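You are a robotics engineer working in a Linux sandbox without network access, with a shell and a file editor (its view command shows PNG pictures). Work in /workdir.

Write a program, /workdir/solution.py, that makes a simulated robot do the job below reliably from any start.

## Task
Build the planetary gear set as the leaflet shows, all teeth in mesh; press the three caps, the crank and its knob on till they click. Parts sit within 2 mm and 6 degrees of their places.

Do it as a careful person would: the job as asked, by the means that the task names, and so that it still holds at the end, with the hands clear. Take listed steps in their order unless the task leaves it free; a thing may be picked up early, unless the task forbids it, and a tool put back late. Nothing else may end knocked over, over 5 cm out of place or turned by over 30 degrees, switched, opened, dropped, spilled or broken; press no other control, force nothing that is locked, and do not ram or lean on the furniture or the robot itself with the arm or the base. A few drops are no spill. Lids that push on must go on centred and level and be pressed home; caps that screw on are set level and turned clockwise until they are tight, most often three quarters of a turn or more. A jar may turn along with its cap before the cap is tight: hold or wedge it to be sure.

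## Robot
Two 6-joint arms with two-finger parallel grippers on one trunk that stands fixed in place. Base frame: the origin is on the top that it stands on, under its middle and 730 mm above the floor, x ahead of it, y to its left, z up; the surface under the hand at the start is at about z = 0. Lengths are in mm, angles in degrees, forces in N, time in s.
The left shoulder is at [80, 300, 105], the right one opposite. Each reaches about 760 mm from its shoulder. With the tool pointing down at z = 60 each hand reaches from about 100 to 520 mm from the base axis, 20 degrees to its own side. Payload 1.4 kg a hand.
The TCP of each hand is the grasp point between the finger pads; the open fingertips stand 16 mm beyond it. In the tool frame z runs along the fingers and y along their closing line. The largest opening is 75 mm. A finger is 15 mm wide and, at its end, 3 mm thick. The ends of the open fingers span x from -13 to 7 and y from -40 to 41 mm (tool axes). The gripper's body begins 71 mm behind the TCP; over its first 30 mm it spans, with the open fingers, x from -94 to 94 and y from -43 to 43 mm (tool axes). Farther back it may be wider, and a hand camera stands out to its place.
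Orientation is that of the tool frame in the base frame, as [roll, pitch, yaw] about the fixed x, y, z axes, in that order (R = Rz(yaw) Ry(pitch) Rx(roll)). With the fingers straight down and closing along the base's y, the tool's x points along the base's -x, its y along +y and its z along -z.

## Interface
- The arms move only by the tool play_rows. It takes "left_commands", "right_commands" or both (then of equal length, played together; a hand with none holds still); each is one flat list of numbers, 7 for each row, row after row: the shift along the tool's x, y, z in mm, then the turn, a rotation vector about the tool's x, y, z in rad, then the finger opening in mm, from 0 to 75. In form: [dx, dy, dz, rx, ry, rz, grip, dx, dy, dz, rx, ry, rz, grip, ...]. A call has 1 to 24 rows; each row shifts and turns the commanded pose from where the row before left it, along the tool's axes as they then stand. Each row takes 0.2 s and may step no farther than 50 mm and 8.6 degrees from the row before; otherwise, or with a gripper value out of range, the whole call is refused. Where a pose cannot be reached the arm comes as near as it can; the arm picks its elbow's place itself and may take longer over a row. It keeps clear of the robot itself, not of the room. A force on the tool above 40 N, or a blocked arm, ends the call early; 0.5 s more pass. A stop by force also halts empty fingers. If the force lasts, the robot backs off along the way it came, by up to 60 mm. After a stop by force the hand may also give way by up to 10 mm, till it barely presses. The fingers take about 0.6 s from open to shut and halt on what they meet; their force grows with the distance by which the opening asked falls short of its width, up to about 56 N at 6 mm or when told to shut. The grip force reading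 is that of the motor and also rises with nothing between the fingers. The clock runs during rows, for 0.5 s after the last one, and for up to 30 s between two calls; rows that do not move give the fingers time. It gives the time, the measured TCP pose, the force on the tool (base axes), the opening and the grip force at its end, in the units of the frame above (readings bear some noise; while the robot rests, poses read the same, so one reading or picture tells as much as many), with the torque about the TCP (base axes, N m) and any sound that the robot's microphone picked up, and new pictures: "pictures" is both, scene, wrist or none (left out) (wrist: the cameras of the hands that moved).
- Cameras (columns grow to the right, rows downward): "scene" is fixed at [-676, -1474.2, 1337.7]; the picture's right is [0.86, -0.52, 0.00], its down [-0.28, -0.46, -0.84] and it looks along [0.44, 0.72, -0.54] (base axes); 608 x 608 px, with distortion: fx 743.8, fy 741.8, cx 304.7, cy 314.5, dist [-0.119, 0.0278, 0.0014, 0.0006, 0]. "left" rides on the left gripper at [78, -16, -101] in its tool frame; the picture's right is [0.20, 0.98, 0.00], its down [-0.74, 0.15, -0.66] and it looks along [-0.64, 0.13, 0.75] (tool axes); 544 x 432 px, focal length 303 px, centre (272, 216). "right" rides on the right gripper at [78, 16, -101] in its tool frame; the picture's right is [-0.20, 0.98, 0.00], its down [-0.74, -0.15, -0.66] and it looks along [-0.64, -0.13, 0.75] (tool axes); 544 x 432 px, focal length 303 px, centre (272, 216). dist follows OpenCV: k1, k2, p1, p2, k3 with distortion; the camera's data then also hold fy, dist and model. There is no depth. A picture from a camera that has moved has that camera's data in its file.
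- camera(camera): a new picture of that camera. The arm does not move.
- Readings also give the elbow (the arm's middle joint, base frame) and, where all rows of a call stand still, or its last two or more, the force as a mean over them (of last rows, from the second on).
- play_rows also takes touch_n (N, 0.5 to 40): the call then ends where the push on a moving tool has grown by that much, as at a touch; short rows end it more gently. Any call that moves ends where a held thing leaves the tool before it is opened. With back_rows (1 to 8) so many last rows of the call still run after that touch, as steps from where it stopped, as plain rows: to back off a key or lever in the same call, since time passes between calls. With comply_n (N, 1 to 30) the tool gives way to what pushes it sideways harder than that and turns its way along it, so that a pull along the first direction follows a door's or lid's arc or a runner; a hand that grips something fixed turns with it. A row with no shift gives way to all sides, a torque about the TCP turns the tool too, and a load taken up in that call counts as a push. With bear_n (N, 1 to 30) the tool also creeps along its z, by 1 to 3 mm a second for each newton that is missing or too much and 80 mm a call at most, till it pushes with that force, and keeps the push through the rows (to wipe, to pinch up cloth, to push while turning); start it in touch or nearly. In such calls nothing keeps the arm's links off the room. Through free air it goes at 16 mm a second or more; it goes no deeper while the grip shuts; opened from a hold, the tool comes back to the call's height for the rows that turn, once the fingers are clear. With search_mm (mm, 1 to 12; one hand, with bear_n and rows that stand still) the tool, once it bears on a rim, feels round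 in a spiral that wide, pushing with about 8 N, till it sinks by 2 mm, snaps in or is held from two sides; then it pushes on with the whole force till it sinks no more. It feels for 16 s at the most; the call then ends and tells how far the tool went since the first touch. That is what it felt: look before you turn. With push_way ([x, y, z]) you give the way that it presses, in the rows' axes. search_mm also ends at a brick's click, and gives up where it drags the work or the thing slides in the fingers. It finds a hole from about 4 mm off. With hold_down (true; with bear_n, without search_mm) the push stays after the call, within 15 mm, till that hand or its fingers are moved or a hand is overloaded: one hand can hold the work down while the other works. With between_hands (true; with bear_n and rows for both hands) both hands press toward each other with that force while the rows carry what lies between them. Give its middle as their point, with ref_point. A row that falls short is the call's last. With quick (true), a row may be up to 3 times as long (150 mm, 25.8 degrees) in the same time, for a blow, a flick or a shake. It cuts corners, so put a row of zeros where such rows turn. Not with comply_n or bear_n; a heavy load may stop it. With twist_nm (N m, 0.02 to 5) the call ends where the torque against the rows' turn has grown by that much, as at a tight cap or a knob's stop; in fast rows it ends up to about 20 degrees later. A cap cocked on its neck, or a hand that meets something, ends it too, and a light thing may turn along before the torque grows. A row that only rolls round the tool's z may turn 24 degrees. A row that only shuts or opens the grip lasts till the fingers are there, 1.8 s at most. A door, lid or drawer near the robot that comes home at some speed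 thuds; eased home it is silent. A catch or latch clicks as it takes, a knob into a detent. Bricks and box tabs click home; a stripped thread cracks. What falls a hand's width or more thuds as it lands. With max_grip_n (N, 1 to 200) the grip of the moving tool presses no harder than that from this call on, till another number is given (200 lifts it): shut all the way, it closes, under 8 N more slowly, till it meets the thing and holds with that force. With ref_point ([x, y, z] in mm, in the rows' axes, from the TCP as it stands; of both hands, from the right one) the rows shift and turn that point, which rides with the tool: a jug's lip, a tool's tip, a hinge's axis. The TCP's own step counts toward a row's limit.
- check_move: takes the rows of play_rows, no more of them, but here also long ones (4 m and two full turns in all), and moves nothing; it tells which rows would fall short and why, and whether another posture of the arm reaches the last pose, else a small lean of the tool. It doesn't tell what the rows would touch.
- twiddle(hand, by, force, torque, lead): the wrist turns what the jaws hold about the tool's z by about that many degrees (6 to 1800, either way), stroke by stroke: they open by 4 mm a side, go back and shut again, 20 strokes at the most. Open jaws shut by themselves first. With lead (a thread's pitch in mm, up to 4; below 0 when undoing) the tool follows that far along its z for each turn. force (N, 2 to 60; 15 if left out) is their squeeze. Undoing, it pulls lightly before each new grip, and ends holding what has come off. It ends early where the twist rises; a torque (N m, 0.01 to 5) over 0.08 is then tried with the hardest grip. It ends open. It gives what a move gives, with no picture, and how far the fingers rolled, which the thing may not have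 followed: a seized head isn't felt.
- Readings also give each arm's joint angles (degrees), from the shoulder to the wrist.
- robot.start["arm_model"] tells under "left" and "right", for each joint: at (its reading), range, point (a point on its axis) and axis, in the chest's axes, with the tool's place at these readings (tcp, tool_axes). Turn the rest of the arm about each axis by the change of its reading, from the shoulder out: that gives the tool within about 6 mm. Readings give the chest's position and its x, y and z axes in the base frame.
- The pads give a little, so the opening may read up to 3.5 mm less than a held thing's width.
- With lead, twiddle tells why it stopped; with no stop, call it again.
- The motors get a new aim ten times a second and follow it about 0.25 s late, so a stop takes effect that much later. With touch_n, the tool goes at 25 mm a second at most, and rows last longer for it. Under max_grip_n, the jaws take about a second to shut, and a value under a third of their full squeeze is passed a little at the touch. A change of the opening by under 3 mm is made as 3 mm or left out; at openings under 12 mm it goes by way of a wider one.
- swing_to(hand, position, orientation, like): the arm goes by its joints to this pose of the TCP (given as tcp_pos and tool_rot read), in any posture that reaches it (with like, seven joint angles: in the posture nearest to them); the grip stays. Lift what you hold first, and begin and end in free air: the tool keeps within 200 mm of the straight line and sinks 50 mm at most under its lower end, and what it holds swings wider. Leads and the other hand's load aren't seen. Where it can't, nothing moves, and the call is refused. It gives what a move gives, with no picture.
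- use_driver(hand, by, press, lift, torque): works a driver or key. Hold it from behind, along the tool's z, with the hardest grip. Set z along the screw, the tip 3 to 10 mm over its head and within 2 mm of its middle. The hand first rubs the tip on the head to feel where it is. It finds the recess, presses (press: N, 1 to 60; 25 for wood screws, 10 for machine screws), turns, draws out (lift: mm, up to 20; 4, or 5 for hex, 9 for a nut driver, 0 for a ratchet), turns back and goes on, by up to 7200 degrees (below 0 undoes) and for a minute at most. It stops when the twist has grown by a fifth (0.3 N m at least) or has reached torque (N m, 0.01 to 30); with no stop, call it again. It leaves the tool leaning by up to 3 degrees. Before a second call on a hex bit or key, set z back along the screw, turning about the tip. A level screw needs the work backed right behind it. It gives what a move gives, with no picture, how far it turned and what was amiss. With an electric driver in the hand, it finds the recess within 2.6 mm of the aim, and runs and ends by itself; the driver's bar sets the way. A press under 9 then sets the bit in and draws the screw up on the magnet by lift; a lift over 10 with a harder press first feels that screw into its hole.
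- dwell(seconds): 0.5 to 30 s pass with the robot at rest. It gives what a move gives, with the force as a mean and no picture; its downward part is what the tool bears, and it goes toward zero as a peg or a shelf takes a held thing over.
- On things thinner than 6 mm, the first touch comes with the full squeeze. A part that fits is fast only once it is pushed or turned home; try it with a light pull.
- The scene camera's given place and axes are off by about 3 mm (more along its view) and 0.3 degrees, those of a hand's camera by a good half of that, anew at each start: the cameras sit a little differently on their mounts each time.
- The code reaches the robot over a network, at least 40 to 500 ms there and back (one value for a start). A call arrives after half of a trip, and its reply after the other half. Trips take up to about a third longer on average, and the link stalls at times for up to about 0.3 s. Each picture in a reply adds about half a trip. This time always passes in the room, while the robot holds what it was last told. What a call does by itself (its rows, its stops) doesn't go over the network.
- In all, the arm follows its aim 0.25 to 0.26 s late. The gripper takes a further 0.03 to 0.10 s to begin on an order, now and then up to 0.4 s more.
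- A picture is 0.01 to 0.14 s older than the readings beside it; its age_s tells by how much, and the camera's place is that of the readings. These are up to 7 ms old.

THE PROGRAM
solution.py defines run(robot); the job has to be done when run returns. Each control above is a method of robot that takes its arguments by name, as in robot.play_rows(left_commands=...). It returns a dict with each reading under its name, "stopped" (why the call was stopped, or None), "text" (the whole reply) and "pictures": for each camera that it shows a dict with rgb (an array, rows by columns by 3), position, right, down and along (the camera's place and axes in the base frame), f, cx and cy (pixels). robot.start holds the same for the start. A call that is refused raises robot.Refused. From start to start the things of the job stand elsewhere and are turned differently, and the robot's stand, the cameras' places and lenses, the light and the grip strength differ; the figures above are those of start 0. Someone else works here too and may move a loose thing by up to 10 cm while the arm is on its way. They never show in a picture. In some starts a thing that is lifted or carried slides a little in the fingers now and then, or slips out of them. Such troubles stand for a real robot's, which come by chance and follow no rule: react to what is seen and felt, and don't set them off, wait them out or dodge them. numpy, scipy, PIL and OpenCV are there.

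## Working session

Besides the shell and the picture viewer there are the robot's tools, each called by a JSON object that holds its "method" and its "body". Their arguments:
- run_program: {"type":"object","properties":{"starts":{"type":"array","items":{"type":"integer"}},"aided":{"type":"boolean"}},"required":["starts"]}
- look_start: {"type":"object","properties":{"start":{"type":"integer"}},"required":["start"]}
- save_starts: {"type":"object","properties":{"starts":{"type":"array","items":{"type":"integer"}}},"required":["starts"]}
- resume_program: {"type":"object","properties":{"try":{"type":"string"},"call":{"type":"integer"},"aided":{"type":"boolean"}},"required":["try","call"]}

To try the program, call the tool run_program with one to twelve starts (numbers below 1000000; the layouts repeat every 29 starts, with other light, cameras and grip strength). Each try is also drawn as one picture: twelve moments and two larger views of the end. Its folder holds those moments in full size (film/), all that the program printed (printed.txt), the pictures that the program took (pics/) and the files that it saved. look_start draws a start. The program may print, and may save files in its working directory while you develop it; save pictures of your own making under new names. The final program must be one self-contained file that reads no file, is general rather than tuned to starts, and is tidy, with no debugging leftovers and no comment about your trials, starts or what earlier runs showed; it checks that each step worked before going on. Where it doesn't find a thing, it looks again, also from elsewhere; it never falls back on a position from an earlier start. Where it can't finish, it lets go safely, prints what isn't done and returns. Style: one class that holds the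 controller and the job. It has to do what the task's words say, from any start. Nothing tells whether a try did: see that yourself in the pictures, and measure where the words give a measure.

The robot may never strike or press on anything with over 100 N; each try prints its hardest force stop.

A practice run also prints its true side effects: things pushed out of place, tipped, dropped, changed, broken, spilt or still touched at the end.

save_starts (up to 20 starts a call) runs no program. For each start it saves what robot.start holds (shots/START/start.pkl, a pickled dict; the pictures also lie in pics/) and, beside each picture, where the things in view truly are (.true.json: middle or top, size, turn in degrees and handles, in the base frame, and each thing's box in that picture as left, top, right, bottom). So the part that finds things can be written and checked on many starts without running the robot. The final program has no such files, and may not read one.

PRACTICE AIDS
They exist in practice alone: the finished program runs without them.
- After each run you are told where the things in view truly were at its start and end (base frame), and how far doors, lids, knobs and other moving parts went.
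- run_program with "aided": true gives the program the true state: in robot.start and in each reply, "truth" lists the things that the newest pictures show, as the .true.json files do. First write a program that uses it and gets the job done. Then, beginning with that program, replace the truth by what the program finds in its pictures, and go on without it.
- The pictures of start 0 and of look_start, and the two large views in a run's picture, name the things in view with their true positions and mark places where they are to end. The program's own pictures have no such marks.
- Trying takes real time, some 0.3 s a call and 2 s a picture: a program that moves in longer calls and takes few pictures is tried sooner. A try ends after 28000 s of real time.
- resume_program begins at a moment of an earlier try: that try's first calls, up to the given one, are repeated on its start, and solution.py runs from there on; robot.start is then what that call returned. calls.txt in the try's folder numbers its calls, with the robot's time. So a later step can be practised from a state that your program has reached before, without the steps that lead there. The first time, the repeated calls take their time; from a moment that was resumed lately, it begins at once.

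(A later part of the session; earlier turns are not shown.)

```bash
cd /workdir && cat src/f_see.py && grep -n "def body_balls" -A22 src/d_arm.py && grep -n "def finger_balls" -A16 src/d_arm.py; grep -n "def distances" -A14 src/*.py
```

```text
    def sight(self, view, mark, seen, information):
        """Keeps a sighting of a mark, something that lies flat on the table, to calibrate the arms by."""
        lever = np.eye(6)
        lever[:3, 3:] = np.radians(np.cross(np.eye(3), seen[:3, 3] - view.tool[:3, 3] - [0, 0, 150])).T
        noise = lever @ np.diag([0.35, 0.35, 0.25, 0.1, 0.1, 0.12]) ** 2 @ lever.T
        self.sightings.append(Record(
            arm=view.arm, joints=view.joints, bending=bending(view.arm.side, view.joints), mark=mark,
            relative=inverse(view.pose) @ seen, information=blurred(information, noise)))

    def sight_mat(self, view):
        fit = match_grid(view, heading(self.mat.pose))
        if fit:
            self.sight(view, self.mat, fit.pose, fit.information)
        return fit

    def sight_part(self, view, part, fit):
        if tilt(fit.pose) > 30 or self.is_propped(part.kind, fit.pose):
            return
        seen = nudged(fit.pose, np.linalg.solve(fit.information + np.diag(np.repeat([15.0, 8], 3) ** -2), fit.pull))
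        part.mark = part.mark or Record(pose=at_rest(part.kind, fit.pose))
        sight = np.r_[unit(seen[:3, 3] - view.pose[:3, 3]), 0, 0, 0]
        noise = np.diag([0, 0, 0, 0.4, 0.4, 0.2 if part.kind.period > 30 else 100]) ** 2 + 2 * np.outer(sight, sight)
        self.sight(view, part.mark, nearest_copy(part.kind, seen, part.mark.pose, twins=True),
                   blurred(fit.information, noise))

    def calibrate(self, softnesses=(400, 40, 12)):
        """Solves for the arms' errors and the marks' places that explain all sightings best."""
        marks = {id(sighting.mark): sighting.mark for sighting in self.sightings}
        count = len(ERROR_SPREAD)
        columns = {key: 2 * count + 3 * index + np.arange(3) for index, key in enumerate(marks)}
        for softness in softnesses:
            stiffness = np.r_[np.tile(ERROR_SPREAD ** -2.0, 2), np.full(3 * len(marks), 1e-3)]
            normal = np.diag(stiffness)
            right = -stiffness * np.r_[self.arms[0].errors, self.arms[1].errors, np.zeros(3 * len(marks))]
            for sighting in self.sightings:
                arm = sighting.arm
                places, axes, tool = chain(arm.side, sighting.joints + sighting.bending @ arm.errors[:10])
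                seen = tool @ arm.mount @ sighting.relative
                places, axes = np.vstack([places, np.zeros((2, 3))]), np.vstack([axes, np.eye(2, 3)])
                twists = np.c_[np.radians(np.cross(axes, seen[:3, 3] - places)), axes].T
                slopes = np.c_[twists[:, :6] @ sighting.bending, np.eye(6, 3), twists[:, 6:], -np.eye(6)[:, [0, 1, 5]]]
                miss = offset(sighting.mark.pose, arm.stand @ seen)
                weight = sighting.information / (1 + miss @ sighting.information @ miss / softness)
                index = np.r_[count * (arm is self.arms[1]) + np.arange(count), columns[id(sighting.mark)]]
                normal[np.ix_(index, index)] += slopes.T @ weight @ slopes
                right[index] += slopes.T @ weight @ miss
            step = np.linalg.solve(normal, right)
            for arm, change in zip(self.arms, step[:2 * count].reshape(2, -1)):
                arm.errors = arm.errors + change
                arm.stand = nudged(np.eye(4), np.r_[arm.errors[10:], 0])
            for key, mark in marks.items():
                x, y, yaw = step[columns[key]]
                mark.pose = nudged(mark.pose, np.array([x, y, 0, 0, 0, yaw]))

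    def likeliest_twin(self, view, part, place, hidden):
        """Adds what this view tells of a part's detail; gives the turn that all views so far ask for.

        A cap can only be upside down after a mishap; in the shade of the fingers its top looks like its bore.
        """
        settled = CAP.name not in self.upset or self.is_held(part) or among(part, self.fitted)
        if len(part.kind.twins) == 1 or part.kind is CAP and settled:
            return np.eye(4)
        part.evidence = part.evidence + twin_evidence(view, part.kind, place, hidden)
        best = int(np.argmax(part.evidence))
        part.evidence = np.roll(part.evidence, -best)
        return part.kind.twins[best]

    # ------------------------------------------------------------ surveying

    def survey(self):
        """Looks over the table with both hands and lists what lies there; doubtful finds get a closer look."""
        views, earlier = self.look_around(), [part for part in self.loose if not self.is_held(part)]
        self.loose, doubtful = [arm.held for arm in self.arms if arm.held], []
        wanted = [BASE] * (not self.fitted) + STEPS[len(self.fitted):]

        def lacking(kind):
            return sum(other is kind for other in wanted) - sum(part.kind is kind for part in self.loose)

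        for kind in (BASE, RING, CARRIER, SUN, CRANK, PLANET, CAP, KNOB):
            if lacking(kind):
                found = self.gather(views, kind)
                for part in found:
                    if any(math.dist(middle_of(part), middle_of(other)) < 20 for other in self.refuted):
                        part.score = min(part.score, 0.9)
                found.sort(key=lambda part: -part.score)
                sure = [part for part in found if part.score > 1 or kind is BASE][:lacking(kind)]
                doubtful += [part for part in earlier if part.kind is kind] + found[len(sure):len(sure) + 4]
                self.loose += sure
        for view in views:
            self.aim(view)
        for part in self.loose + doubtful:
            if part.mark:
                part.pose = nearest_copy(part.kind, part.mark.pose, part.pose, twins=True)
        if self.fitted:
            for view in sorted(views, key=lambda view: -shows(view, BASE, self.base.pose)):
                if self.follow_set(view, FAIR) or self.search_set(view):
                    break
        else:
            self.base = next((part for part in self.loose if part.kind is BASE), self.base)
            self.drop_record(self.base)
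        self.map_room(views)
        for part in doubtful:
            if self.base and part.kind is not BASE and lacking(part.kind) and self.is_new(part.kind, part.pose):
                self.confirm(part)

    def look_around(self):
        """Views of the whole table, each time from slightly other places."""
        views, aside = [], wrap(-7.0 * self.surveys, 16)
        for arm in self.arms:
            for distance, bearing, yaw, opening in OUTLOOKS:
                arm.grip = arm.grip if arm.held else opening
                self.travel(arm, self.outlook(arm, distance, bearing + aside, yaw - 1.5 * aside))
                views.append(self.look(arm))
            if not self.surveys:
                self.calibrate_mount(arm, views[-len(OUTLOOKS):])
            arm.parked = True
        self.surveys += 1
        for view in sorted(views, key=lambda view: -likeness(view, "mat").mean()):
            self.aim(view)
            if self.sight_mat(view):
                self.calibrate()
        return views

    def is_held(self, part):
        return among(part, [arm.held for arm in self.arms])

    def drop_record(self, part):
        self.loose = [other for other in self.loose if other is not part]

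    def is_new(self, kind, place, but=None):
        """Whether a part found at this pose is not one that is known already."""
        known = [part for part in self.loose if part is not but and not self.is_held(part)]
        known += [part for part in self.fitted if part.kind is kind]
        return all(math.dist(apply(place, kind.middle)[:2], apply(self.place_of(part), part.kind.middle)[:2]) > 13
                   for part in known)

    def is_propped(self, kind, place):
        """Whether a loose part that is seen at this pose has fallen on the base."""
        if not self.base or kind is BASE:
            return False
        seen, flat = (apply(own, kind.shape.points) for own in (place, at_rest(kind, place)))
        return (np.hypot(*(seen - self.base.pose[:3, 3])[:, :2].T).min() < 66
                and seen[:, 2].max() > flat[:, 2].max() + 4)

    def lie(self, kind, place):
        """How a loose part lies that is seen at this pose."""
        return place if self.is_propped(kind, place) else at_rest(kind, place)

    def confirm(self, part):
        """Has a closer look at a doubtful find, and lists it if it is a part."""
        with suppress(Setback):
            kind, view = part.kind, self.inspect(self.oversee(self.arms, part))
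            fits = [fit for fit in detect(view, kind, FAIR, kind.name in self.upset) + [self.follow_part(view, part)]
                    if fit and fit.score > 0.66 and self.is_new(kind, fit.pose)
                    and -8 < (fit.pose - self.lie(kind, fit.pose))[2, 3] < 3.5]
            if fits:
                fit = max(fits, key=lambda fit: fit.score)
                part.pose, part.mark, part.evidence = self.lie(kind, fit.pose), None, 0 * part.evidence
                self.fix_part(view, part, fit.pose)
                self.loose.append(part)

    def gather(self, views, kind):
        """The finds of a kind in these views, the likeliest first; each find betters the calibration."""
        parts, gate = [], 70 if kind.period >= 10 and kind is not PLANET else 22
        for view in views:
            self.aim(view)
            known = len(self.sightings)
            for fit in detect(view, kind, ROUGH, kind.name in self.upset):
                found = Record(kind=kind, pose=self.lie(kind, fit.pose), mark=None, score=0.0,
                               evidence=np.zeros(len(kind.twins)))
                if self.fitted and not self.is_new(kind, found.pose):
                    continue
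                alike = [part for part in parts if abs(part.pose[2, 2] ** 2 - found.pose[2, 2] ** 2) < 0.5]
                part = min(alike, key=lambda part: math.dist(middle_of(part), middle_of(found)), default=None)
                if part is None or math.dist(middle_of(part), middle_of(found)) > gate:
                    part = found
                    parts.append(part)
                grounded = on_table(view, kind, fit.pose)
                part.score += fit.score ** 2 * (0.15 + grounded)
                seen = nearest_copy(kind, fit.pose, part.pose, twins=True)
                part.pose = part.pose @ self.likeliest_twin(view, part, seen, view.hidden)
                if grounded > 0.6 and fit.score > 0.55:
                    self.sight_part(view, part, fit)
            view.maps = {name: view.maps[name] for name in ("backdrop", "mat", "wood") if name in view.maps}
            if len(self.sightings) > known:
                self.calibrate()
                for part in parts:
                    if part.mark:
                        part.pose = nearest_copy(kind, part.mark.pose, part.pose, twins=True)
        parts.sort(key=lambda part: -part.score)
        return [part for rank, part in enumerate(parts)
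                if all(math.dist(middle_of(part), middle_of(better)) > 13 for better in parts[:rank])]

    def map_room(self, views):
        """Maps how far each point is from what is not the job's: the leaflets behind the mat, and all else.

        Wherever no view shows mat or wood, something may stand that rises as steeply as a leaflet.
        """
        cells = np.moveaxis(np.indices(GRID_SIZE[:2] + (1,)), 0, -1)[:, :, 0] * CELL + GRID_START
        mat, wood = np.zeros((2,) + GRID_SIZE[:2])
        for view in views:
            spots = project(view, cells)
            shown = (sample(view.hidden, spots, 1.0) < 0.1) & (apply(inverse(view.pose), cells)[..., 2] > 50)
            for seen, colour in ((mat, "mat"), (wood, "wood")):
                np.maximum(seen, shown * sample(cv2.blur(likeness(view, colour), (5, 5)), spots), out=seen)
        labels = ndimage.label(ndimage.binary_opening(mat > 0.6, iterations=2))[0]
        green = labels == np.argmax(np.bincount(labels.ravel())[1:], axis=0) + 1 if labels.any() else labels == 0
        x = cells[..., 0]
        far = np.percentile((x * green).max(axis=0)[green.any(axis=0)], 60)
        own = distances(cells, self.posts() * [1, 1, 1, 1, 0] + [0, 0, 0, 0, 100]) < 16
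        free = ndimage.binary_opening((mat + wood > 0.6) | own | (x < 170), iterations=2, border_value=1)
        heights = np.maximum(np.minimum(2.1 * CELL * ndimage.distance_transform_edt(~free), 135),
                             np.minimum(2.1 * (x - far), 280) * ~free)
        self.room = CELL * ndimage.distance_transform_edt(np.arange(1, GRID_SIZE[2] + 1) * CELL > heights[..., None])

    # ------------------------------------------------------------ close looks

    def inspect(self, arm):
        """Takes a picture and brings up to date the load, the calibration, the set and the loose parts in it."""
        view = self.look(arm)
        if arm.held:
            x, y, z = (inverse(self.base.pose) @ view.tool @ arm.in_hand)[:3, 3]
            if z > self.top() + 9 or math.hypot(x, y) > 70:
                self.follow_load(view)
        self.sight_mat(view)
        parts = [part for part in self.loose if part is not arm.held and shows(view, part.kind, part.pose) > 0.3
                 and math.dist(middle_of(part), view.pose[:3, 3]) < 330]
        fits = [(part, self.follow_part(view, part)) for part in parts]
        if shows(view, BASE, self.base.pose) > 0.2:
            fits.append((self.base, self.follow_set(view, FAIR)))
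        fits = [(part, fit) for part, fit in fits if fit]
        for part, fit in fits:
            if part.mark and math.dist(part.mark.pose[:2, 3], fit.pose[:2, 3]) > 12:
                part.mark = None
            self.sight_part(view, part, fit)
        before = view.pose
        self.calibrate((40, 12))
        self.aim(view)
        view.seen = []
        for part, fit in fits:
            place = view.pose @ inverse(before) @ fit.pose
            part.pose = self.lie(part.kind, place)
            if self.follow_set(view, FINE) if part is self.base else self.fix_part(view, part, place):
                view.seen.append(part)
        return view

    def follow_part(self, view, part):
        """The fit of a loose part near where it was last seen."""
        turns = (0, 1 / 3, -1 / 3) if 0 < part.kind.period <= 30 else (0,)
        return best_match(view, part.kind, [part.pose @ spin(2, part.kind.period * share) for share in turns], FAIR)

    def fix_part(self, view, part, place):
        """Takes a loose part's pose from a close fit that starts at this place."""
        fit = match(view, [member(part.kind, view.hidden)], place, FINE, (2.5, 2, 2), expected=part.pose)
        if fit:
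            part.pose = self.lie(part.kind, fit.pose @ self.likeliest_twin(view, part, fit.pose, view.hidden))
        return fit

    def members(self, view, place):
        """The base and the parts on it, each with the mask of what may hide it."""
        group, hidden = [], view.hidden
        for part in self.fitted[::-1]:
            play = (0.8 if part.kind is KNOB else 0.4 if part.kind is RING else 0.2, 3.0 if part.kind.period else 0.01)
            group.insert(0, member(part.kind, hidden, part.seat, play, part.home[:2, 3]))
            hidden = np.maximum(hidden, grown(cover(view, part.kind.shape, place @ part.seat), 3))
        return [member(BASE, hidden)] + group

    def match_set(self, view, start, slack):
        """The fit of the base with all that is on it, if it convinces."""
        group = self.members(view, start)
        fit = match(view, group, start, slack, (2.5, 2, 2) if slack is FINE else (12, 8, 5, 3, 2, 2))
        home = group[:1 + self.done()]
        agreeing, total = sum(one.count for one in home), sum(one.total for one in home)
        if fit and fit.count > 60 and agreeing > total / 2 and group[0].share > 0.45:
            fit.group = group
            return fit
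        return None

    def follow_set(self, view, slack):
        """Takes the pose of the base, and how its parts are turned, from this view.

        The hand that brings the knob hides most of the crank, so its angle is kept from the last clear view.
        """
        fine = slack is FINE
        if not fine and self.on_base(CRANK):
            self.follow_crank(view)
        fit = self.match_set(view, self.base.pose, slack)
        if not fit:
            return None
        for part, one in zip(self.fitted, fit.group[1:]):
            if part.kind is KNOB:
                part.seat = part.home = self.seats(KNOB)[0]
            elif one.count > 20 and one.share > 0.55 and (not self.crank_known if part.kind is CRANK else fine):
                part.seat = one.seat @ self.likeliest_twin(view, part, fit.pose @ one.seat, one.hidden)
        self.base.pose = fit.pose if fine else at_rest(BASE, fit.pose)
        if fine and len(self.fitted) < 2:
            self.base.pose = fit.pose @ self.likeliest_twin(view, self.base, fit.pose, view.hidden)
        return fit

    def follow_crank(self, view):
        """Notices if the crank has swung far round."""
        place, angles = self.base.pose @ self.on_base(CRANK)[0], wrap(np.arange(0, 360, 4))
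        colour = likeness(view, CRANK.colour) * (view.hidden < 0.5)
        amounts = [np.sum(colour * cover(view, CRANK.shape, place @ spin(2, angle))) for angle in angles]
        best, whole = int(np.argmax(amounts)), cover(view, CRANK.shape, place).sum()
        if amounts[best] - amounts[0] > whole / 6 and filled(view, CRANK, place @ spin(2, angles[best])) > 0.6:
            self.turn_train(angles[best])

    def turn_train(self, angle):
        """Notes that the crank has turned by this angle, and the gears with it."""
        self.crank_known = False
        for part in self.fitted:
            part.seat = part.seat @ spin(2, angle * GEARING.get(part.kind.name, 0))
            if part.kind is KNOB:
                part.seat = part.home = self.seats(KNOB)[0]

    def search_set(self, view):
        """Looks for the set all over this view, in case it has been moved."""
        starts = [pose(found.pose[:3, 3] * [1, 1, 0]) @ spin(2, heading(self.base.pose) + angle)
                  for found in detect(view, RING if self.fitted else BASE, ROUGH) for angle in range(-50, 61, 10)]
        starts += [shift(*aside) @ self.base.pose for aside in circle(9, 6)]
        fits = [fit for fit in (self.match_set(view, start, FAIR) for start in starts) if fit]
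        if fits:
            best = max(fits, key=lambda fit: fit.count - abs(wrap(heading(fit.pose) - heading(self.base.pose))) / 3)
            self.base.pose, self.base.mark = at_rest(BASE, best.pose), None
            self.base.evidence = 0 * self.base.evidence
        return bool(fits)

    def follow_load(self, view):
        """Measures how the held part sits in the fingers; it may have slid down or up, or swung, in them."""
        arm, kind = view.arm, view.arm.held.kind
        pads, seat = view.tool @ shift(z=10), shift(z=-10) @ arm.gripped
        last = view.tool @ arm.in_hand @ inverse(seat)
        level = unit(np.cross(pads[:3, 1], [0, 0, 1]))
        alike = [self.place_of(part) for part in self.loose + self.fitted if part.kind is kind and part is not arm.held]
        hidden = np.max([view.hand] + [grown(cover(view, kind.shape, place), 7) for place in alike], axis=0)

        def attempt(start, slack, axes):
            return match(view, [member(kind, hidden, seat)], start, slack, axes=axes, expected=pads)

        fit = attempt(last, (1.0, 0.4, 0.4, 0.7, 1.5, 2.5), pads[:3, :3])
        if not fit or fit.share < 0.55 or math.dist(fit.pose[:3, 3], pads[:3, 3]) > 1.8:
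            upright = np.c_[level, pads[:3, 1], np.cross(level, pads[:3, 1])]
            overhung = math.hypot(*apply(arm.gripped, kind.middle)[:2]) > 12
            fits = [attempt(shift(z=drop) @ last @ spin(1, swing), (0.6, 0.4, 3, 1, 6, 4), upright)
                    for drop in (0, -3, -6, 3) for swing in (0, 12, -12, 24, -24, 36, -36)[:7 if overhung else 3]]
            slid = max((other for other in fits if other), key=lambda other: other.count, default=None)
            better = slid and slid.share > 0.55 and (not fit or slid.count > 1.25 * fit.count + 2 or fit.share > 0.55)
            if better and spills(view, kind, slid.pose @ seat, pads @ seat, hidden) > 0.04:
                fit, arm.gripped = slid, inverse(view.tool) @ slid.pose @ seat
        arm.hold.seen = fit and fit.count >= 6 and fit.share > 0.4
        if arm.hold.seen:
            twin = self.likeliest_twin(view, arm.held, fit.pose @ seat, view.hand)
            arm.in_hand, arm.gripped = inverse(view.tool) @ fit.pose @ seat @ twin, arm.gripped @ twin
            arm.held.pose = arm.held.pose @ twin
            self.aim(view)
        return fit

77:def body_balls(side):
78-    """Balls that fill the gripper's body, its camera and the wrist."""
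79-    rail = [(x, y, -83, 13) for x in (-82, -45, -5) for y in (-45, 0, 45)]
80-    return np.array(rail + [(-44, 0, -115, 45), (-44, 0, -166, 48), (87, -18 * side, -112, 24),
81-                            (45, -10 * side, -115, 18)], float)
82-
83-
84-def distances(points, posts):
85-    """How far each point is from the nearest post; below zero inside one."""
86-    x, y, z = np.moveaxis(points[..., None].astype(np.float32), -2, 0)
87-    posts = posts.astype(np.float32)
88-    beside = np.abs(np.hypot(x - posts[:, 0], y - posts[:, 1]) - posts[:, 2]) - posts[:, 3]
89-    above = z - posts[:, 4]
90-    return np.where(np.minimum(beside, above) > 0, np.hypot(beside, above), np.maximum(beside, above)).min(axis=-1)
91-
92-
67:def finger_balls(narrow, wide):
68-    """Balls (x, y, z, radius) on the skin of the room that the fingers take between two openings."""
69-    balls = []
70-    for z in (15.3, 12, 8, 2, -5, -13, -24, -36, -50):
71-        back, front, thick = (np.interp(z, FINGER[:, 0], FINGER[:, k]) for k in (1, 2, 3))
72-        balls += [(x, way * y, z, 0 if z > -10 else 2) for x in np.linspace(back, front, 3 if z > 10 else 4)
73-                  for y in (narrow / 2, wide / 2 + thick) for way in (1, -1)]
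74-    return np.array(balls)
75-
76-
77-def body_balls(side):
78-    """Balls that fill the gripper's body, its camera and the wrist."""
79-    rail = [(x, y, -83, 13) for x in (-82, -45, -5) for y in (-45, 0, 45)]
80-    return np.array(rail + [(-44, 0, -115, 45), (-44, 0, -166, 48), (87, -18 * side, -112, 24),
81-                            (45, -10 * side, -115, 18)], float)
82-
83-
src/d_arm.py:84:def distances(points, posts):
src/d_arm.py-85-    """How far each point is from the nearest post; below zero inside one."""
src/d_arm.py-86-    x, y, z = np.moveaxis(points[..., None].astype(np.float32), -2, 0)
src/d_arm.py-87-    posts = posts.astype(np.float32)
src/d_arm.py-88-    beside = np.abs(np.hypot(x - posts[:, 0], y - posts[:, 1]) - posts[:, 2]) - posts[:, 3]
src/d_arm.py-89-    above = z - posts[:, 4]
src/d_arm.py-90-    return np.where(np.minimum(beside, above) > 0, np.hypot(beside, above), np.maximum(beside, above)).min(axis=-1)
src/d_arm.py-91-
src/d_arm.py-92-
```

```bash
cd /workdir && cat src/g_do.py
```

```text
    # ------------------------------------------------------------ planning

    def on_base(self, kind):
        return [part.seat for part in self.fitted if part.kind is kind]

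    def seats(self, kind):
        """Where the next part of this kind may sit, in the base's axes.

        The crank goes on so that it stands over a cap, which backs it while the knob is pressed on.
        """
        pins = [pin for pin in PINS if all(math.dist(pin, seat[:2, 3]) > 10 for seat in self.on_base(kind))]
        if kind is PLANET:
            return [shift(*pin, PLATE) @ spin(2, 15 + 3 * wrap(heading(self.on_base(RING)[0]), 10)) for pin in pins]
        if kind is SUN:
            phases = [np.exp(12j * math.radians(15 - heading(seat))) for seat in self.on_base(PLANET)]
            return [shift(z=PLATE) @ spin(2, np.angle(sum(phases), deg=True) / 12)]
        if kind is CAP:
            return [shift(*pin, 29.7) for pin in pins]
        if kind is CRANK:
            ways = heading(self.on_base(SUN)[0]) + np.arange(0, 360, 90)
            return [shift(z=42) @ spin(2, min(ways, key=lambda way: abs(wrap(way, 120))))]
        if kind is KNOB:
            return [self.on_base(CRANK)[0] @ shift(CRANK_REACH, 0, 9)]
        return [shift(z=PLATE if kind is RING else 20.5)]

    def top(self):
        """The height of all that stands on the base."""
        return max([36.0] + [apply(part.seat, part.kind.shape.points)[:, 2].max() for part in self.fitted])

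    def hover(self, seat):
        """How high over its seat a part is clear of the set."""
        return self.top() + 15 - seat[2, 3]

    def table_effort(self, arm, part, tools, gape=GAPE):
        width = part.kind.width
        return self.effort(arm, tools, (width, width + gape), LIFT, self.posts(part))

    def seat_effort(self, arm, part, seat, tools):
        """The cost of fitting a part with these tool poses; a flat line of sight tells little of its place."""
        kind, tools = part.kind, shift(z=part.kind.release) @ tools
        flatness = -tools[..., 2, :3] @ unit(arm.mount[:3, 3])
        return (self.effort(arm, tools, (kind.width, kind.width + SLACKEN), self.hover(seat) - kind.release,
                            self.posts(part)) + (np.maximum(flatness + 0.7, 0) / 0.17) ** 2)

    def free_rests(self, part):
        """Poses on free spots of the table where a part could be put down, as an array of spots by turns.

        A part that has toppled over may also be let go nearer to upright, so that it tips the rest of the way.
        """
        kind = part.kind
        spots = np.array([(x, y, 40) for x in range(200, 441, 40) for y in range(-240, 361, 60)], float)
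        radius = np.linalg.norm((kind.shape.points - kind.middle)[:, :2], axis=1).max()
        room = np.minimum(distances(spots * [1, 1, 0], self.posts(part)), self.free_room(spots)) - radius
        spots = spots[np.argsort(-np.minimum(room, 60) + np.hypot(*(spots[:, :2] - [300, 0]).T) / 20)[:14]]
        now = round(tilt(at_rest(kind, part.pose)))
        turned = [spin(2, yaw) @ leaning(kind, lean) for lean in ([now] if now in kind.rests else range(now, 0, -75))
                  for yaw in range(0, 360 if lean % 180 else max(kind.period, 1), 30)]
        return np.array([shift(x, y) @ np.array(turned) for x, y, _ in spots])

    def plan(self, kind):
        """Chooses the part, the arm and the grip; and a place to put it down, if no one grip will do."""
        parts = [part for part in self.loose if part.kind is kind]
        if not parts or not self.base:
            self.refuted = []
            raise Lost(f"the {kind.name if self.base else 'base'} is not to be seen")
        for gape in (GAPE, GAPE / 2, GAPE / 4):
            takes = np.array([[self.table_effort(arm, part, part.pose @ kind.grips, gape) for arm in self.arms]
                              for part in parts])
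            if takes.min() < np.inf:
                break
        gives = np.array([np.min([self.seat_effort(arm, parts[0], seat, self.base.pose @ seat @ kind.grips)
                                  for seat in self.seats(kind)], axis=(0, 1)) for arm in self.arms])
        gives[:, ~kind.fitting] = np.inf
        onward, rests = gives, None
        if (takes + gives[:, None]).min() > takes.min() + gives.min() + RELAY_COST or takes.min() == np.inf:
            part = parts[np.argmin(takes.min(axis=(1, 2, 3)))]
            rests = self.free_rests(part)
            stops = np.array([np.concatenate([self.table_effort(arm, part, spot[:, None, None] @ kind.grips)
                                              for spot in rests]).min(axis=1) for arm in self.arms])
            for _ in range(2):
                relays = stops + RELAY_COST + (stops + onward[:, None]).min(axis=(0, 2))[:, None]
                onward = np.minimum(gives, relays.min(axis=1))
        total = takes + onward[:, None]
        which, hand, copy, variant = np.unravel_index(np.argmin(total), total.shape)
        if total.min() == np.inf:
            self.refuted += parts
            raise Lost(f"no hand can take the {kind.name} to its place")
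        direct = gives[hand, variant] <= onward[hand, variant]
        rest = None if direct else rests.reshape(-1, 4, 4)[np.argmin(relays[hand, :, variant])]
        hold = Record(grip=kind.grips[copy, variant], width=kind.widths[variant], fitting=kind.fitting[variant],
                      gape=gape, seen=False, tries=0)
        return parts[which], self.arms[hand], hold, rest

    # ------------------------------------------------------------ picking and putting down

    def find(self, view, part):
        """Makes sure of a loose part in a close view, or finds it elsewhere in that view; tells if it is there."""
        kind, expected, upset = part.kind, part.pose, part.kind.name in self.upset
        seen = among(part, view.seen)
        there = seen or filled(view, kind, part.pose) > 0.4
        fits = detect(view, kind, FAIR, upset) if not seen or len(kind.rests + kind.falls * upset) > 1 else []
        places = [self.lie(kind, fit.pose) for fit in fits if fit.score > 0.6 and self.is_new(kind, fit.pose, part)]
        place = min(places, key=lambda place: math.dist(place[:3, 3], expected[:3, 3]), default=None)
        near = place is not None and math.dist(place[:3, 3], expected[:3, 3]) < (40 if there else 160)
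        if near and (not seen or abs(place[2, 2] ** 2 - expected[2, 2] ** 2) > 0.5):
            part.pose, part.mark, part.evidence = nearest_copy(kind, place, expected, True), None, 0 * part.evidence
            seen, there = False, True
        if there and not seen:
            self.fix_part(view, part, part.pose)
        return there

    def approach(self, arm, part, grip):
        """Brings the open fingers down round a loose part; tells False if it lies otherwise than planned."""
        self.travel(arm, self.joints_to_read(arm, shift(z=LIFT) @ part.pose @ grip))
        for height, tolerance in ((LIFT, 20), (14, 8), (0, 4)):
            expected = part.pose
            if height < LIFT:
                self.descend(arm, shift(z=height) @ expected @ grip)
            view = self.inspect(arm)
            if height and not self.find(view, part):
                self.drop_record(part)
                self.refuted.append(part)
                self.rise(arm, LIFT - height)
                raise Lost(f"the {part.kind.name} is no longer there")
            if not part.kind.period:
                part.pose = nearest_copy(part.kind, part.pose, expected)
            if np.linalg.norm(offset(part.pose, expected) * [1, 1, 1, 0.6, 0.6, 0.6]) > tolerance:
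                self.rise(arm, LIFT - height)
                return False
        return True

    def pick(self, arm, part, hold):
        """Takes a loose part; tells False if a new plan is due."""
        kind, grip, opening = part.kind, hold.grip, hold.width + hold.gape
        arm.grip = opening
        if not self.approach(arm, part, grip):
            return False
        self.settle(arm, part.pose @ grip, 0.7)
        self.set_grip(arm, 0)
        if not -4.5 < arm.opening - hold.width < 2:
            self.set_grip(arm, opening)
            self.rise(arm, LIFT)
            raise Setback(f"the fingers did not close on the {kind.name}")
        step = offset(inverse(self.tool(arm)) @ part.pose @ grip, np.eye(4)) * [1, 0, 1, 0, 1, 0]
        arm.held, arm.in_hand, part.mark = part, nudged(np.eye(4), step) @ inverse(grip), None
        arm.gripped, arm.hold = arm.in_hand, hold
        self.rise(arm, LIFT)
        self.check_hold(arm)
        self.inspect(arm)
        return True

    def descend(self, arm, tool):
        """Goes down to a true pose, with a care for anything in the way."""
        self.settle(arm, shift(z=self.tool(arm)[2, 3] - tool[2, 3]) @ tool, 1.2)
        while self.tool(arm)[2, 3] - tool[2, 3] > 18:
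            self.settle(arm, shift(z=self.tool(arm)[2, 3] - tool[2, 3] - 14) @ tool, 2)
        self.settle(arm, tool, 0.8)

    def check_hold(self, arm):
        part = arm.held
        if part and arm.opening < arm.hold.width - 4.6:
            arm.held = None
            self.drop_record(part)
            self.upset.add(part.kind.name)
            raise Lost(f"the {part.kind.name} slipped out of the fingers")

    def let_go(self, arm):
        part, arm.held = arm.held, None
        part.pose = self.tool(arm) @ arm.in_hand
        self.set_grip(arm, max(part.kind.width, arm.hold.width) + SLACKEN)

    def withdraw(self, arm):
        """Lifts the fingers clear of the set."""
        lowest = apply(self.tool(arm), finger_balls(0, arm.opening)[:, :3])[:, 2].min()
        self.rise(arm, max(self.top() + 10 - lowest, 5))

    def put_down(self, arm, rests):
        """Puts the held part on the table, in the easiest of these poses."""
        part = arm.held
        tools = np.concatenate([copies(part.kind, rest) for rest in rests]) @ inverse(arm.in_hand)
        tools = np.array([shift(z=drop) @ tools for drop in (0, 3, 7, 12)])
        costs = self.table_effort(arm, part, tools) + [[0], [15], [30], [45]]
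        if costs.min() == np.inf:
            raise Setback(f"the {part.kind.name} cannot be put down there")
        tool = tools[np.unravel_index(np.argmin(costs), costs.shape)]
        self.travel(arm, self.joints_to_read(arm, shift(z=LIFT) @ tool))
        self.inspect(arm)
        try:
            self.descend(arm, shift(z=3) @ tool)
        except Setback:
            if not arm.held or arm.hold.tries < 2:
                raise
            tool = shift(z=-9) @ self.tool(arm)  # the part hangs lower than it seems to, and has touched down
        self.glide(arm, shift(z=-0.5) @ tool)
        self.let_go(arm)
        self.rise(arm, LIFT)
        part.pose, part.evidence = at_rest(part.kind, part.pose), part.evidence * (not part.kind.period)

    # ------------------------------------------------------------ fitting

    def choose_seat(self, arm, former=None):
        """The seat, in the base's axes, that the held part gets to most easily; the former one is favoured."""
        kind = arm.held.kind
        seats = np.concatenate([copies(kind, seat) for seat in self.seats(kind)])
        costs = self.seat_effort(arm, arm.held, seats[0], self.base.pose @ seats @ inverse(arm.in_hand))
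        if costs.min() == np.inf or not arm.hold.fitting or arm.hold.tries > 3 or kind.period and not arm.hold.seen:
            raise Awkward(f"the {kind.name} cannot be fitted as it is held")
        if former is not None:
            costs[np.argmin([np.linalg.norm(offset(seat, former)) for seat in seats])] -= 5
        return seats[np.argmin(costs)]

    def over(self, arm, seat, height):
        """The tool pose that holds the load so high over its seat."""
        return shift(z=height) @ self.base.pose @ seat @ inverse(arm.in_hand)

    def view_set(self, arm):
        """A view of the set from where the hand is; if it doesn't show there, looks for it from above."""
        view = self.inspect(arm)
        if among(self.base, view.seen):
            return view
        if not self.search_set(view):
            blind = (arm, self.tool(arm))
            view = self.inspect(self.oversee([arm], self.base))
            if among(self.base, view.seen):
                self.shunned.append(blind)
                raise Setback("the set was out of view")
            if not self.search_set(view):
                self.shunned.append((arm, self.tool(arm)))
                raise Lost("the set is not to be seen")
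        raise Setback("the set has been moved")

    def line_up(self, arm):
        """Brings the held part just over the place where it starts to fit; gives its seat."""
        kind, seat = arm.held.kind, self.choose_seat(arm)
        for _ in range(4):
            self.travel(arm, self.joints_to_read(arm, self.over(arm, seat, self.hover(seat))))
            self.view_set(arm)
            seat = self.choose_seat(arm, seat)
            if self.astray(arm, seat) < 15:
                break
        else:
            raise Setback(f"the {kind.name} does not come over its place")
        self.descend(arm, self.over(arm, seat, kind.entry + 3.5))
        for tolerance in (1.2, 1.6, 2.5, 4):
            self.view_set(arm)
            seat = self.nearest_seat(kind, seat)
            astray = self.astray(arm, seat)
            self.settle(arm, self.over(arm, seat, kind.entry + 2.5), 0.35)
            if astray < tolerance:
                self.check_hold(arm)
                return seat
        raise Setback(f"the {kind.name} does not line up")

    def nearest_seat(self, kind, seat):
        options = np.concatenate([copies(kind, other) for other in self.seats(kind)])
        return min(options, key=lambda option: np.linalg.norm(offset(option, seat)))

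    def astray(self, arm, seat):
        step = offset(self.tool(arm) @ arm.in_hand, self.base.pose @ seat)
        return np.linalg.norm(step * [1, 1, 0, 0.4, 0.4, 0.4])

    def height_over(self, arm, seat):
        return (self.tool(arm) @ arm.in_hand - self.base.pose @ seat)[2, 3]

    def sink(self, arm, seat):
        """Lowers the held part toward its seat till it is down or stops; tells how high it still is.

        The aim runs 6 mm ahead of the soft arm at most, which pushes with some 4 N.
        """
        end, height = arm.held.kind.release, np.inf
        while end + 1 < self.height_over(arm, seat) < height - 1.2:
            height = self.height_over(arm, seat)
            self.glide(arm, self.over(arm, seat, max(end - 2, height - 6)), 2.5, SIDEWAYS)
        return self.height_over(arm, seat)

    def lower(self, arm, seat):
        """Works the held part onto its seat; tells if it went on.

        Where it lands beside its pin, it is lifted and set down a little aside; where teeth meet, it is turned.
        """
        kind = arm.held.kind
        sight = spin(2, heading(inverse(self.base.pose) @ self.tool(arm)))[:2, :2]
        for count, aside in enumerate(PECKS @ sight.T):
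            spot = shift(*aside) @ seat
            if count:
                self.glide(arm, self.over(arm, spot, kind.entry + 2.5), 2.5)
                self.settle(arm, self.over(arm, spot, kind.entry + 2.5))
            height = self.sink(arm, spot)
            for angle in () if kind.clicks else (4, 8, 12, 15):
                if kind.release + 1.5 < height < kind.entry - 3 or kind is RING and height > 1.8 and not count:
                    self.wiggle(arm, self.base.pose @ spot @ shift(z=height), angle / 3 if kind is RING else angle)
                    height = self.sink(arm, spot)
            if height < (3.8 if kind.clicks else kind.entry - 2.5):
                break
        self.play(arm, [nudged(arm.read, offset(arm.aim, arm.read) / 4)])
        return height < (3.8 if kind.clicks else min(kind.release + 3, kind.entry - 2.5))

    def wiggle(self, arm, axis, angle):
        """Turns the tool to and fro about a part's axis, and stirs it a little."""
        centre = pose((arm.read @ inverse(self.tool(arm)) @ axis)[:3, 3])
        self.play(arm, [centre @ shift(*circle(1.5 * math.sin(math.pi * k / 18) ** 0.5, 1, start=40 * k)[0])
                        @ spin(2, angle * math.sin(math.pi * k / 9)) @ inverse(centre) @ arm.aim
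                        for k in range(1, 18)] + [arm.aim])

    def fit_in(self, arm):
        """Puts the held part on its seat, presses it home if it clicks, and lets go."""
        part, kind = arm.held, arm.held.kind
        arm.hold.tries += 1
        seat, clicks = self.line_up(arm), self.clicks
        self.base.mark, self.crank_known = None, False
        seated = self.lower(arm, seat)
        for force in (20, 28):
            if seated and kind.clicks and self.clicks == clicks:
                self.press(arm, force)
                seated = self.height_over(arm, seat) < 4.5 or self.sink(arm, seat) < 3.8 or self.clicks > clicks
        if not seated:
            self.shunned.append((arm, self.tool(arm)))
            self.rise(arm, self.hover(seat) - self.height_over(arm, seat))
            arm.hold.tries += 1
            raise Setback(f"the {kind.name} did not go on")
        for _ in range(3):
            if kind is PLANET and self.height_over(arm, seat) < kind.release - 0.7:  # or the fingers jam in the ring
                self.glide(arm, shift(z=kind.release + 0.5 - self.height_over(arm, seat)) @ self.tool(arm), 2.5)
        self.let_go(arm)
        self.drop_record(part)
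        part.seat = part.home = seat
        part.clicked, part.sure, part.presses = self.clicks > clicks, False, 0
        self.fitted.append(part)
        self.withdraw(arm)

    # ------------------------------------------------------------ checking and mending

    def watch_set(self):
        """A close view of the set from above, by the hand that is there or can get there."""
        for arm in self.arms:
            tool = self.tool(arm)
            if math.dist(tool[:2, 3], self.base.pose[:2, 3]) < 75 and tool[2, 2] < -0.75:
                return self.view_set(arm)
        return self.view_set(self.oversee(self.arms, self.base))

    def rise_over_seat(self, view, part):
        """How far the highest side of a part's foot stands over its seat; None if it is not there at all."""
        seat = self.base.pose @ part.seat
        fits = [match(view, [member(part.kind, view.hidden)], shift(z=height) @ seat, (0.3, 0.3, 6, 1.5, 1.5, 8),
                      expected=seat) for height in np.arange(0, part.kind.entry + 3, 4)]
        fit = max((fit for fit in fits if fit), key=lambda fit: fit.count, default=None)
        if not fit or fit.share < 0.45:
            return None
        radius = np.abs(part.kind.shape.points[:, 1]).max()
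        return (fit.pose - seat)[2, 3] + radius * math.sin(math.radians(tilt(inverse(seat) @ fit.pose)))

    def check_seat(self, part):
        """Looks how the newest part sits, and presses on it if it is not home."""
        kind, view = part.kind, self.watch_set()
        height = self.rise_over_seat(view, part)
        if height is None:
            view = self.view_set(self.oversee(self.arms, self.base))
            height = self.rise_over_seat(view, part)
        absent = height is None and filled(view, kind, self.base.pose @ part.seat) < (0.15 if part.clicked else 0.4)
        if absent or (kind is RING or kind is CARRIER) and (height is None or height > 1.6 and part.presses > 3):
            self.fitted.pop()
            self.upset.add(kind.name)
            raise Lost(f"the {kind.name} is not in its place")
        height = np.clip(0 if height is None else height, 0, kind.entry + 3)
        if part.clicked or height < 1.6 and (not kind.clicks or part.presses > 3):
            part.sure, self.crank_known = True, kind is CRANK
        else:
            self.press_on(part, height)

    def reach_for(self, part, opening, tools, height, angle=0.0, force=0.0):
        """Brings a hand to a height over the easiest of these poses on a fitted part; gives the arm and that pose.

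        The pose must still be within reach when the part has gone round the set's axis by the angle, and
        the arm should be stiff enough in it to press with the force.
        """
        tools, posts, lift = tools.reshape(-1, 4, 4), self.posts(part), self.hover(part.seat) - 5
        costs = np.array([sum(self.effort(arm, self.base.pose @ spin(2, way) @ part.seat @ tools, (opening, opening),
                                          lift, posts) for way in (0, angle)) + 6 * arm.parked for arm in self.arms])
        if costs.min() == np.inf:
            raise Setback(f"no hand can get at the {part.kind.name}")
        for hand, index in np.argwhere(costs < np.inf):
            arm = self.arms[hand]
            lag = force * give(arm.side, inverse(arm.stand) @ self.on_part(part, tools[index]))[1]
            costs[hand, index] += (max(lag - 120, 0) / 15) ** 2
        hand, index = np.unravel_index(np.argmin(costs), costs.shape)
        arm, tool = self.arms[hand], tools[index]
        arm.grip = opening
        self.travel(arm, self.joints_to_read(arm, self.on_part(part, tool, lift)))
        self.view_set(arm)
        self.descend(arm, self.on_part(part, tool, height + 2))
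        self.view_set(arm)
        self.settle(arm, self.on_part(part, tool, height))
        self.base.mark = None
        return arm, tool

    def on_part(self, part, tool, lift=0.0):
        return shift(z=lift) @ self.base.pose @ part.seat @ tool

    def press_on(self, part, height):
        """Presses on top of a part with the empty fingers."""
        part.presses += 1
        force, clicks = min(25 + 5 * part.presses, 38) * part.kind.clicks, self.clicks
        arm, tool = self.reach_for(part, *part.kind.thumbs, height + 3, force=force)
        self.glide(arm, self.on_part(part, tool, height - 4), 2.5)
        if force:
            self.press(arm, force)
        else:
            self.glide(arm, self.on_part(part, tool, -3), 2.5)
            self.wiggle(arm, self.base.pose @ part.seat, 8)
        part.clicked |= self.clicks > clicks
        self.withdraw(arm)

    def crank_error(self):
        """The turn that takes the crank to where the leaflet has it: a quarter turn before a pin."""
        return -wrap(heading(self.on_base(CRANK)[0]) + 90, 120)

    def turn_crank(self):
        """Turns the crank by its knob to where the leaflet has it; that also proves the mesh."""
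        knob = self.fitted[-1]
        arm, _ = self.reach_for(knob, KNOB.width + 10, grips(24, [(0, 0, 14)], (0,), range(-20, 41, 10), 11), 0,
                                self.crank_error())
        self.set_grip(arm, 0)
        try:
            for _ in range(3):
                angle, start = self.crank_error(), inverse(self.base.pose) @ self.tool(arm)
                if abs(angle) < 1.5:
                    break
                for share in np.linspace(0, 1, math.ceil(abs(angle) / 10) + 1)[1:]:
                    self.glide(arm, self.base.pose @ spin(2, share * angle) @ start, 2, SIDEWAYS)
                x, y, _ = apply(inverse(self.base.pose) @ self.tool(arm) @ inverse(start), knob.seat[:3, 3])
                self.turn_train(wrap(math.degrees(math.atan2(y, x)) - heading(knob.seat)))
                self.inspect(arm)
        finally:
            self.set_grip(arm, KNOB.width + 10)
            self.withdraw(arm)

    # ------------------------------------------------------------ the whole job

    def next_step(self):
        """Does what comes next for the part whose turn it is."""
        if self.fitted and not self.fitted[-1].sure:
            self.check_seat(self.fitted[-1])
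        elif len(self.fitted) == len(STEPS):
            self.watch_set()
            self.trued = abs(self.crank_error()) < 3
            if not self.trued:
                self.turn_crank()
        elif not any(arm.held for arm in self.arms):
            part, arm, hold, rest = self.plan(STEPS[len(self.fitted)])
            if self.pick(arm, part, hold) and rest is not None:
                self.put_down(arm, [rest])
        else:
            arm = next(arm for arm in self.arms if arm.held)
            try:
                self.fit_in(arm)
            except Awkward:
                self.put_down(arm, self.free_rests(arm.held).reshape(-1, 4, 4))
                raise

    def done(self):
        return sum(part.sure for part in self.fitted)

    def build(self):
        """Works through the steps; gives up after many tries in a row that bring no part home."""
        tries, lost = 0, not self.surveys
        while not self.trued and tries < PATIENCE:
            done = self.done()
            try:
                if lost:
                    self.survey()
                lost = False
                self.next_step()
            except Setback as setback:
                print(f"Setback: {setback}.")
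                lost = lost or isinstance(setback, Lost)
            tries = 0 if self.done() > done else tries + 1

    def finish(self):
        """Puts down what is still held, takes the hands away and tells how far the job got."""
        for arm in self.arms:
            with suppress(Setback):
                if arm.held:
                    self.put_down(arm, self.free_rests(arm.held).reshape(-1, 4, 4))
            if arm.held:
                self.let_go(arm)
            with suppress(Setback):
                self.park(arm)
        missing = [part.kind.name for part in self.fitted if not part.sure or part.kind.clicks and not part.clicked]
        missing += [kind.name for kind in STEPS[len(self.fitted):]]
        missing += [] if missing or self.trued else ["turning the crank to its place"]
        print(f"Not done: {', '.join(missing)}." if missing else "The gear set is built.")


def run(robot):
    builder = GearBuilder(robot)
    try:
        builder.build()
    finally:
        builder.finish()
```

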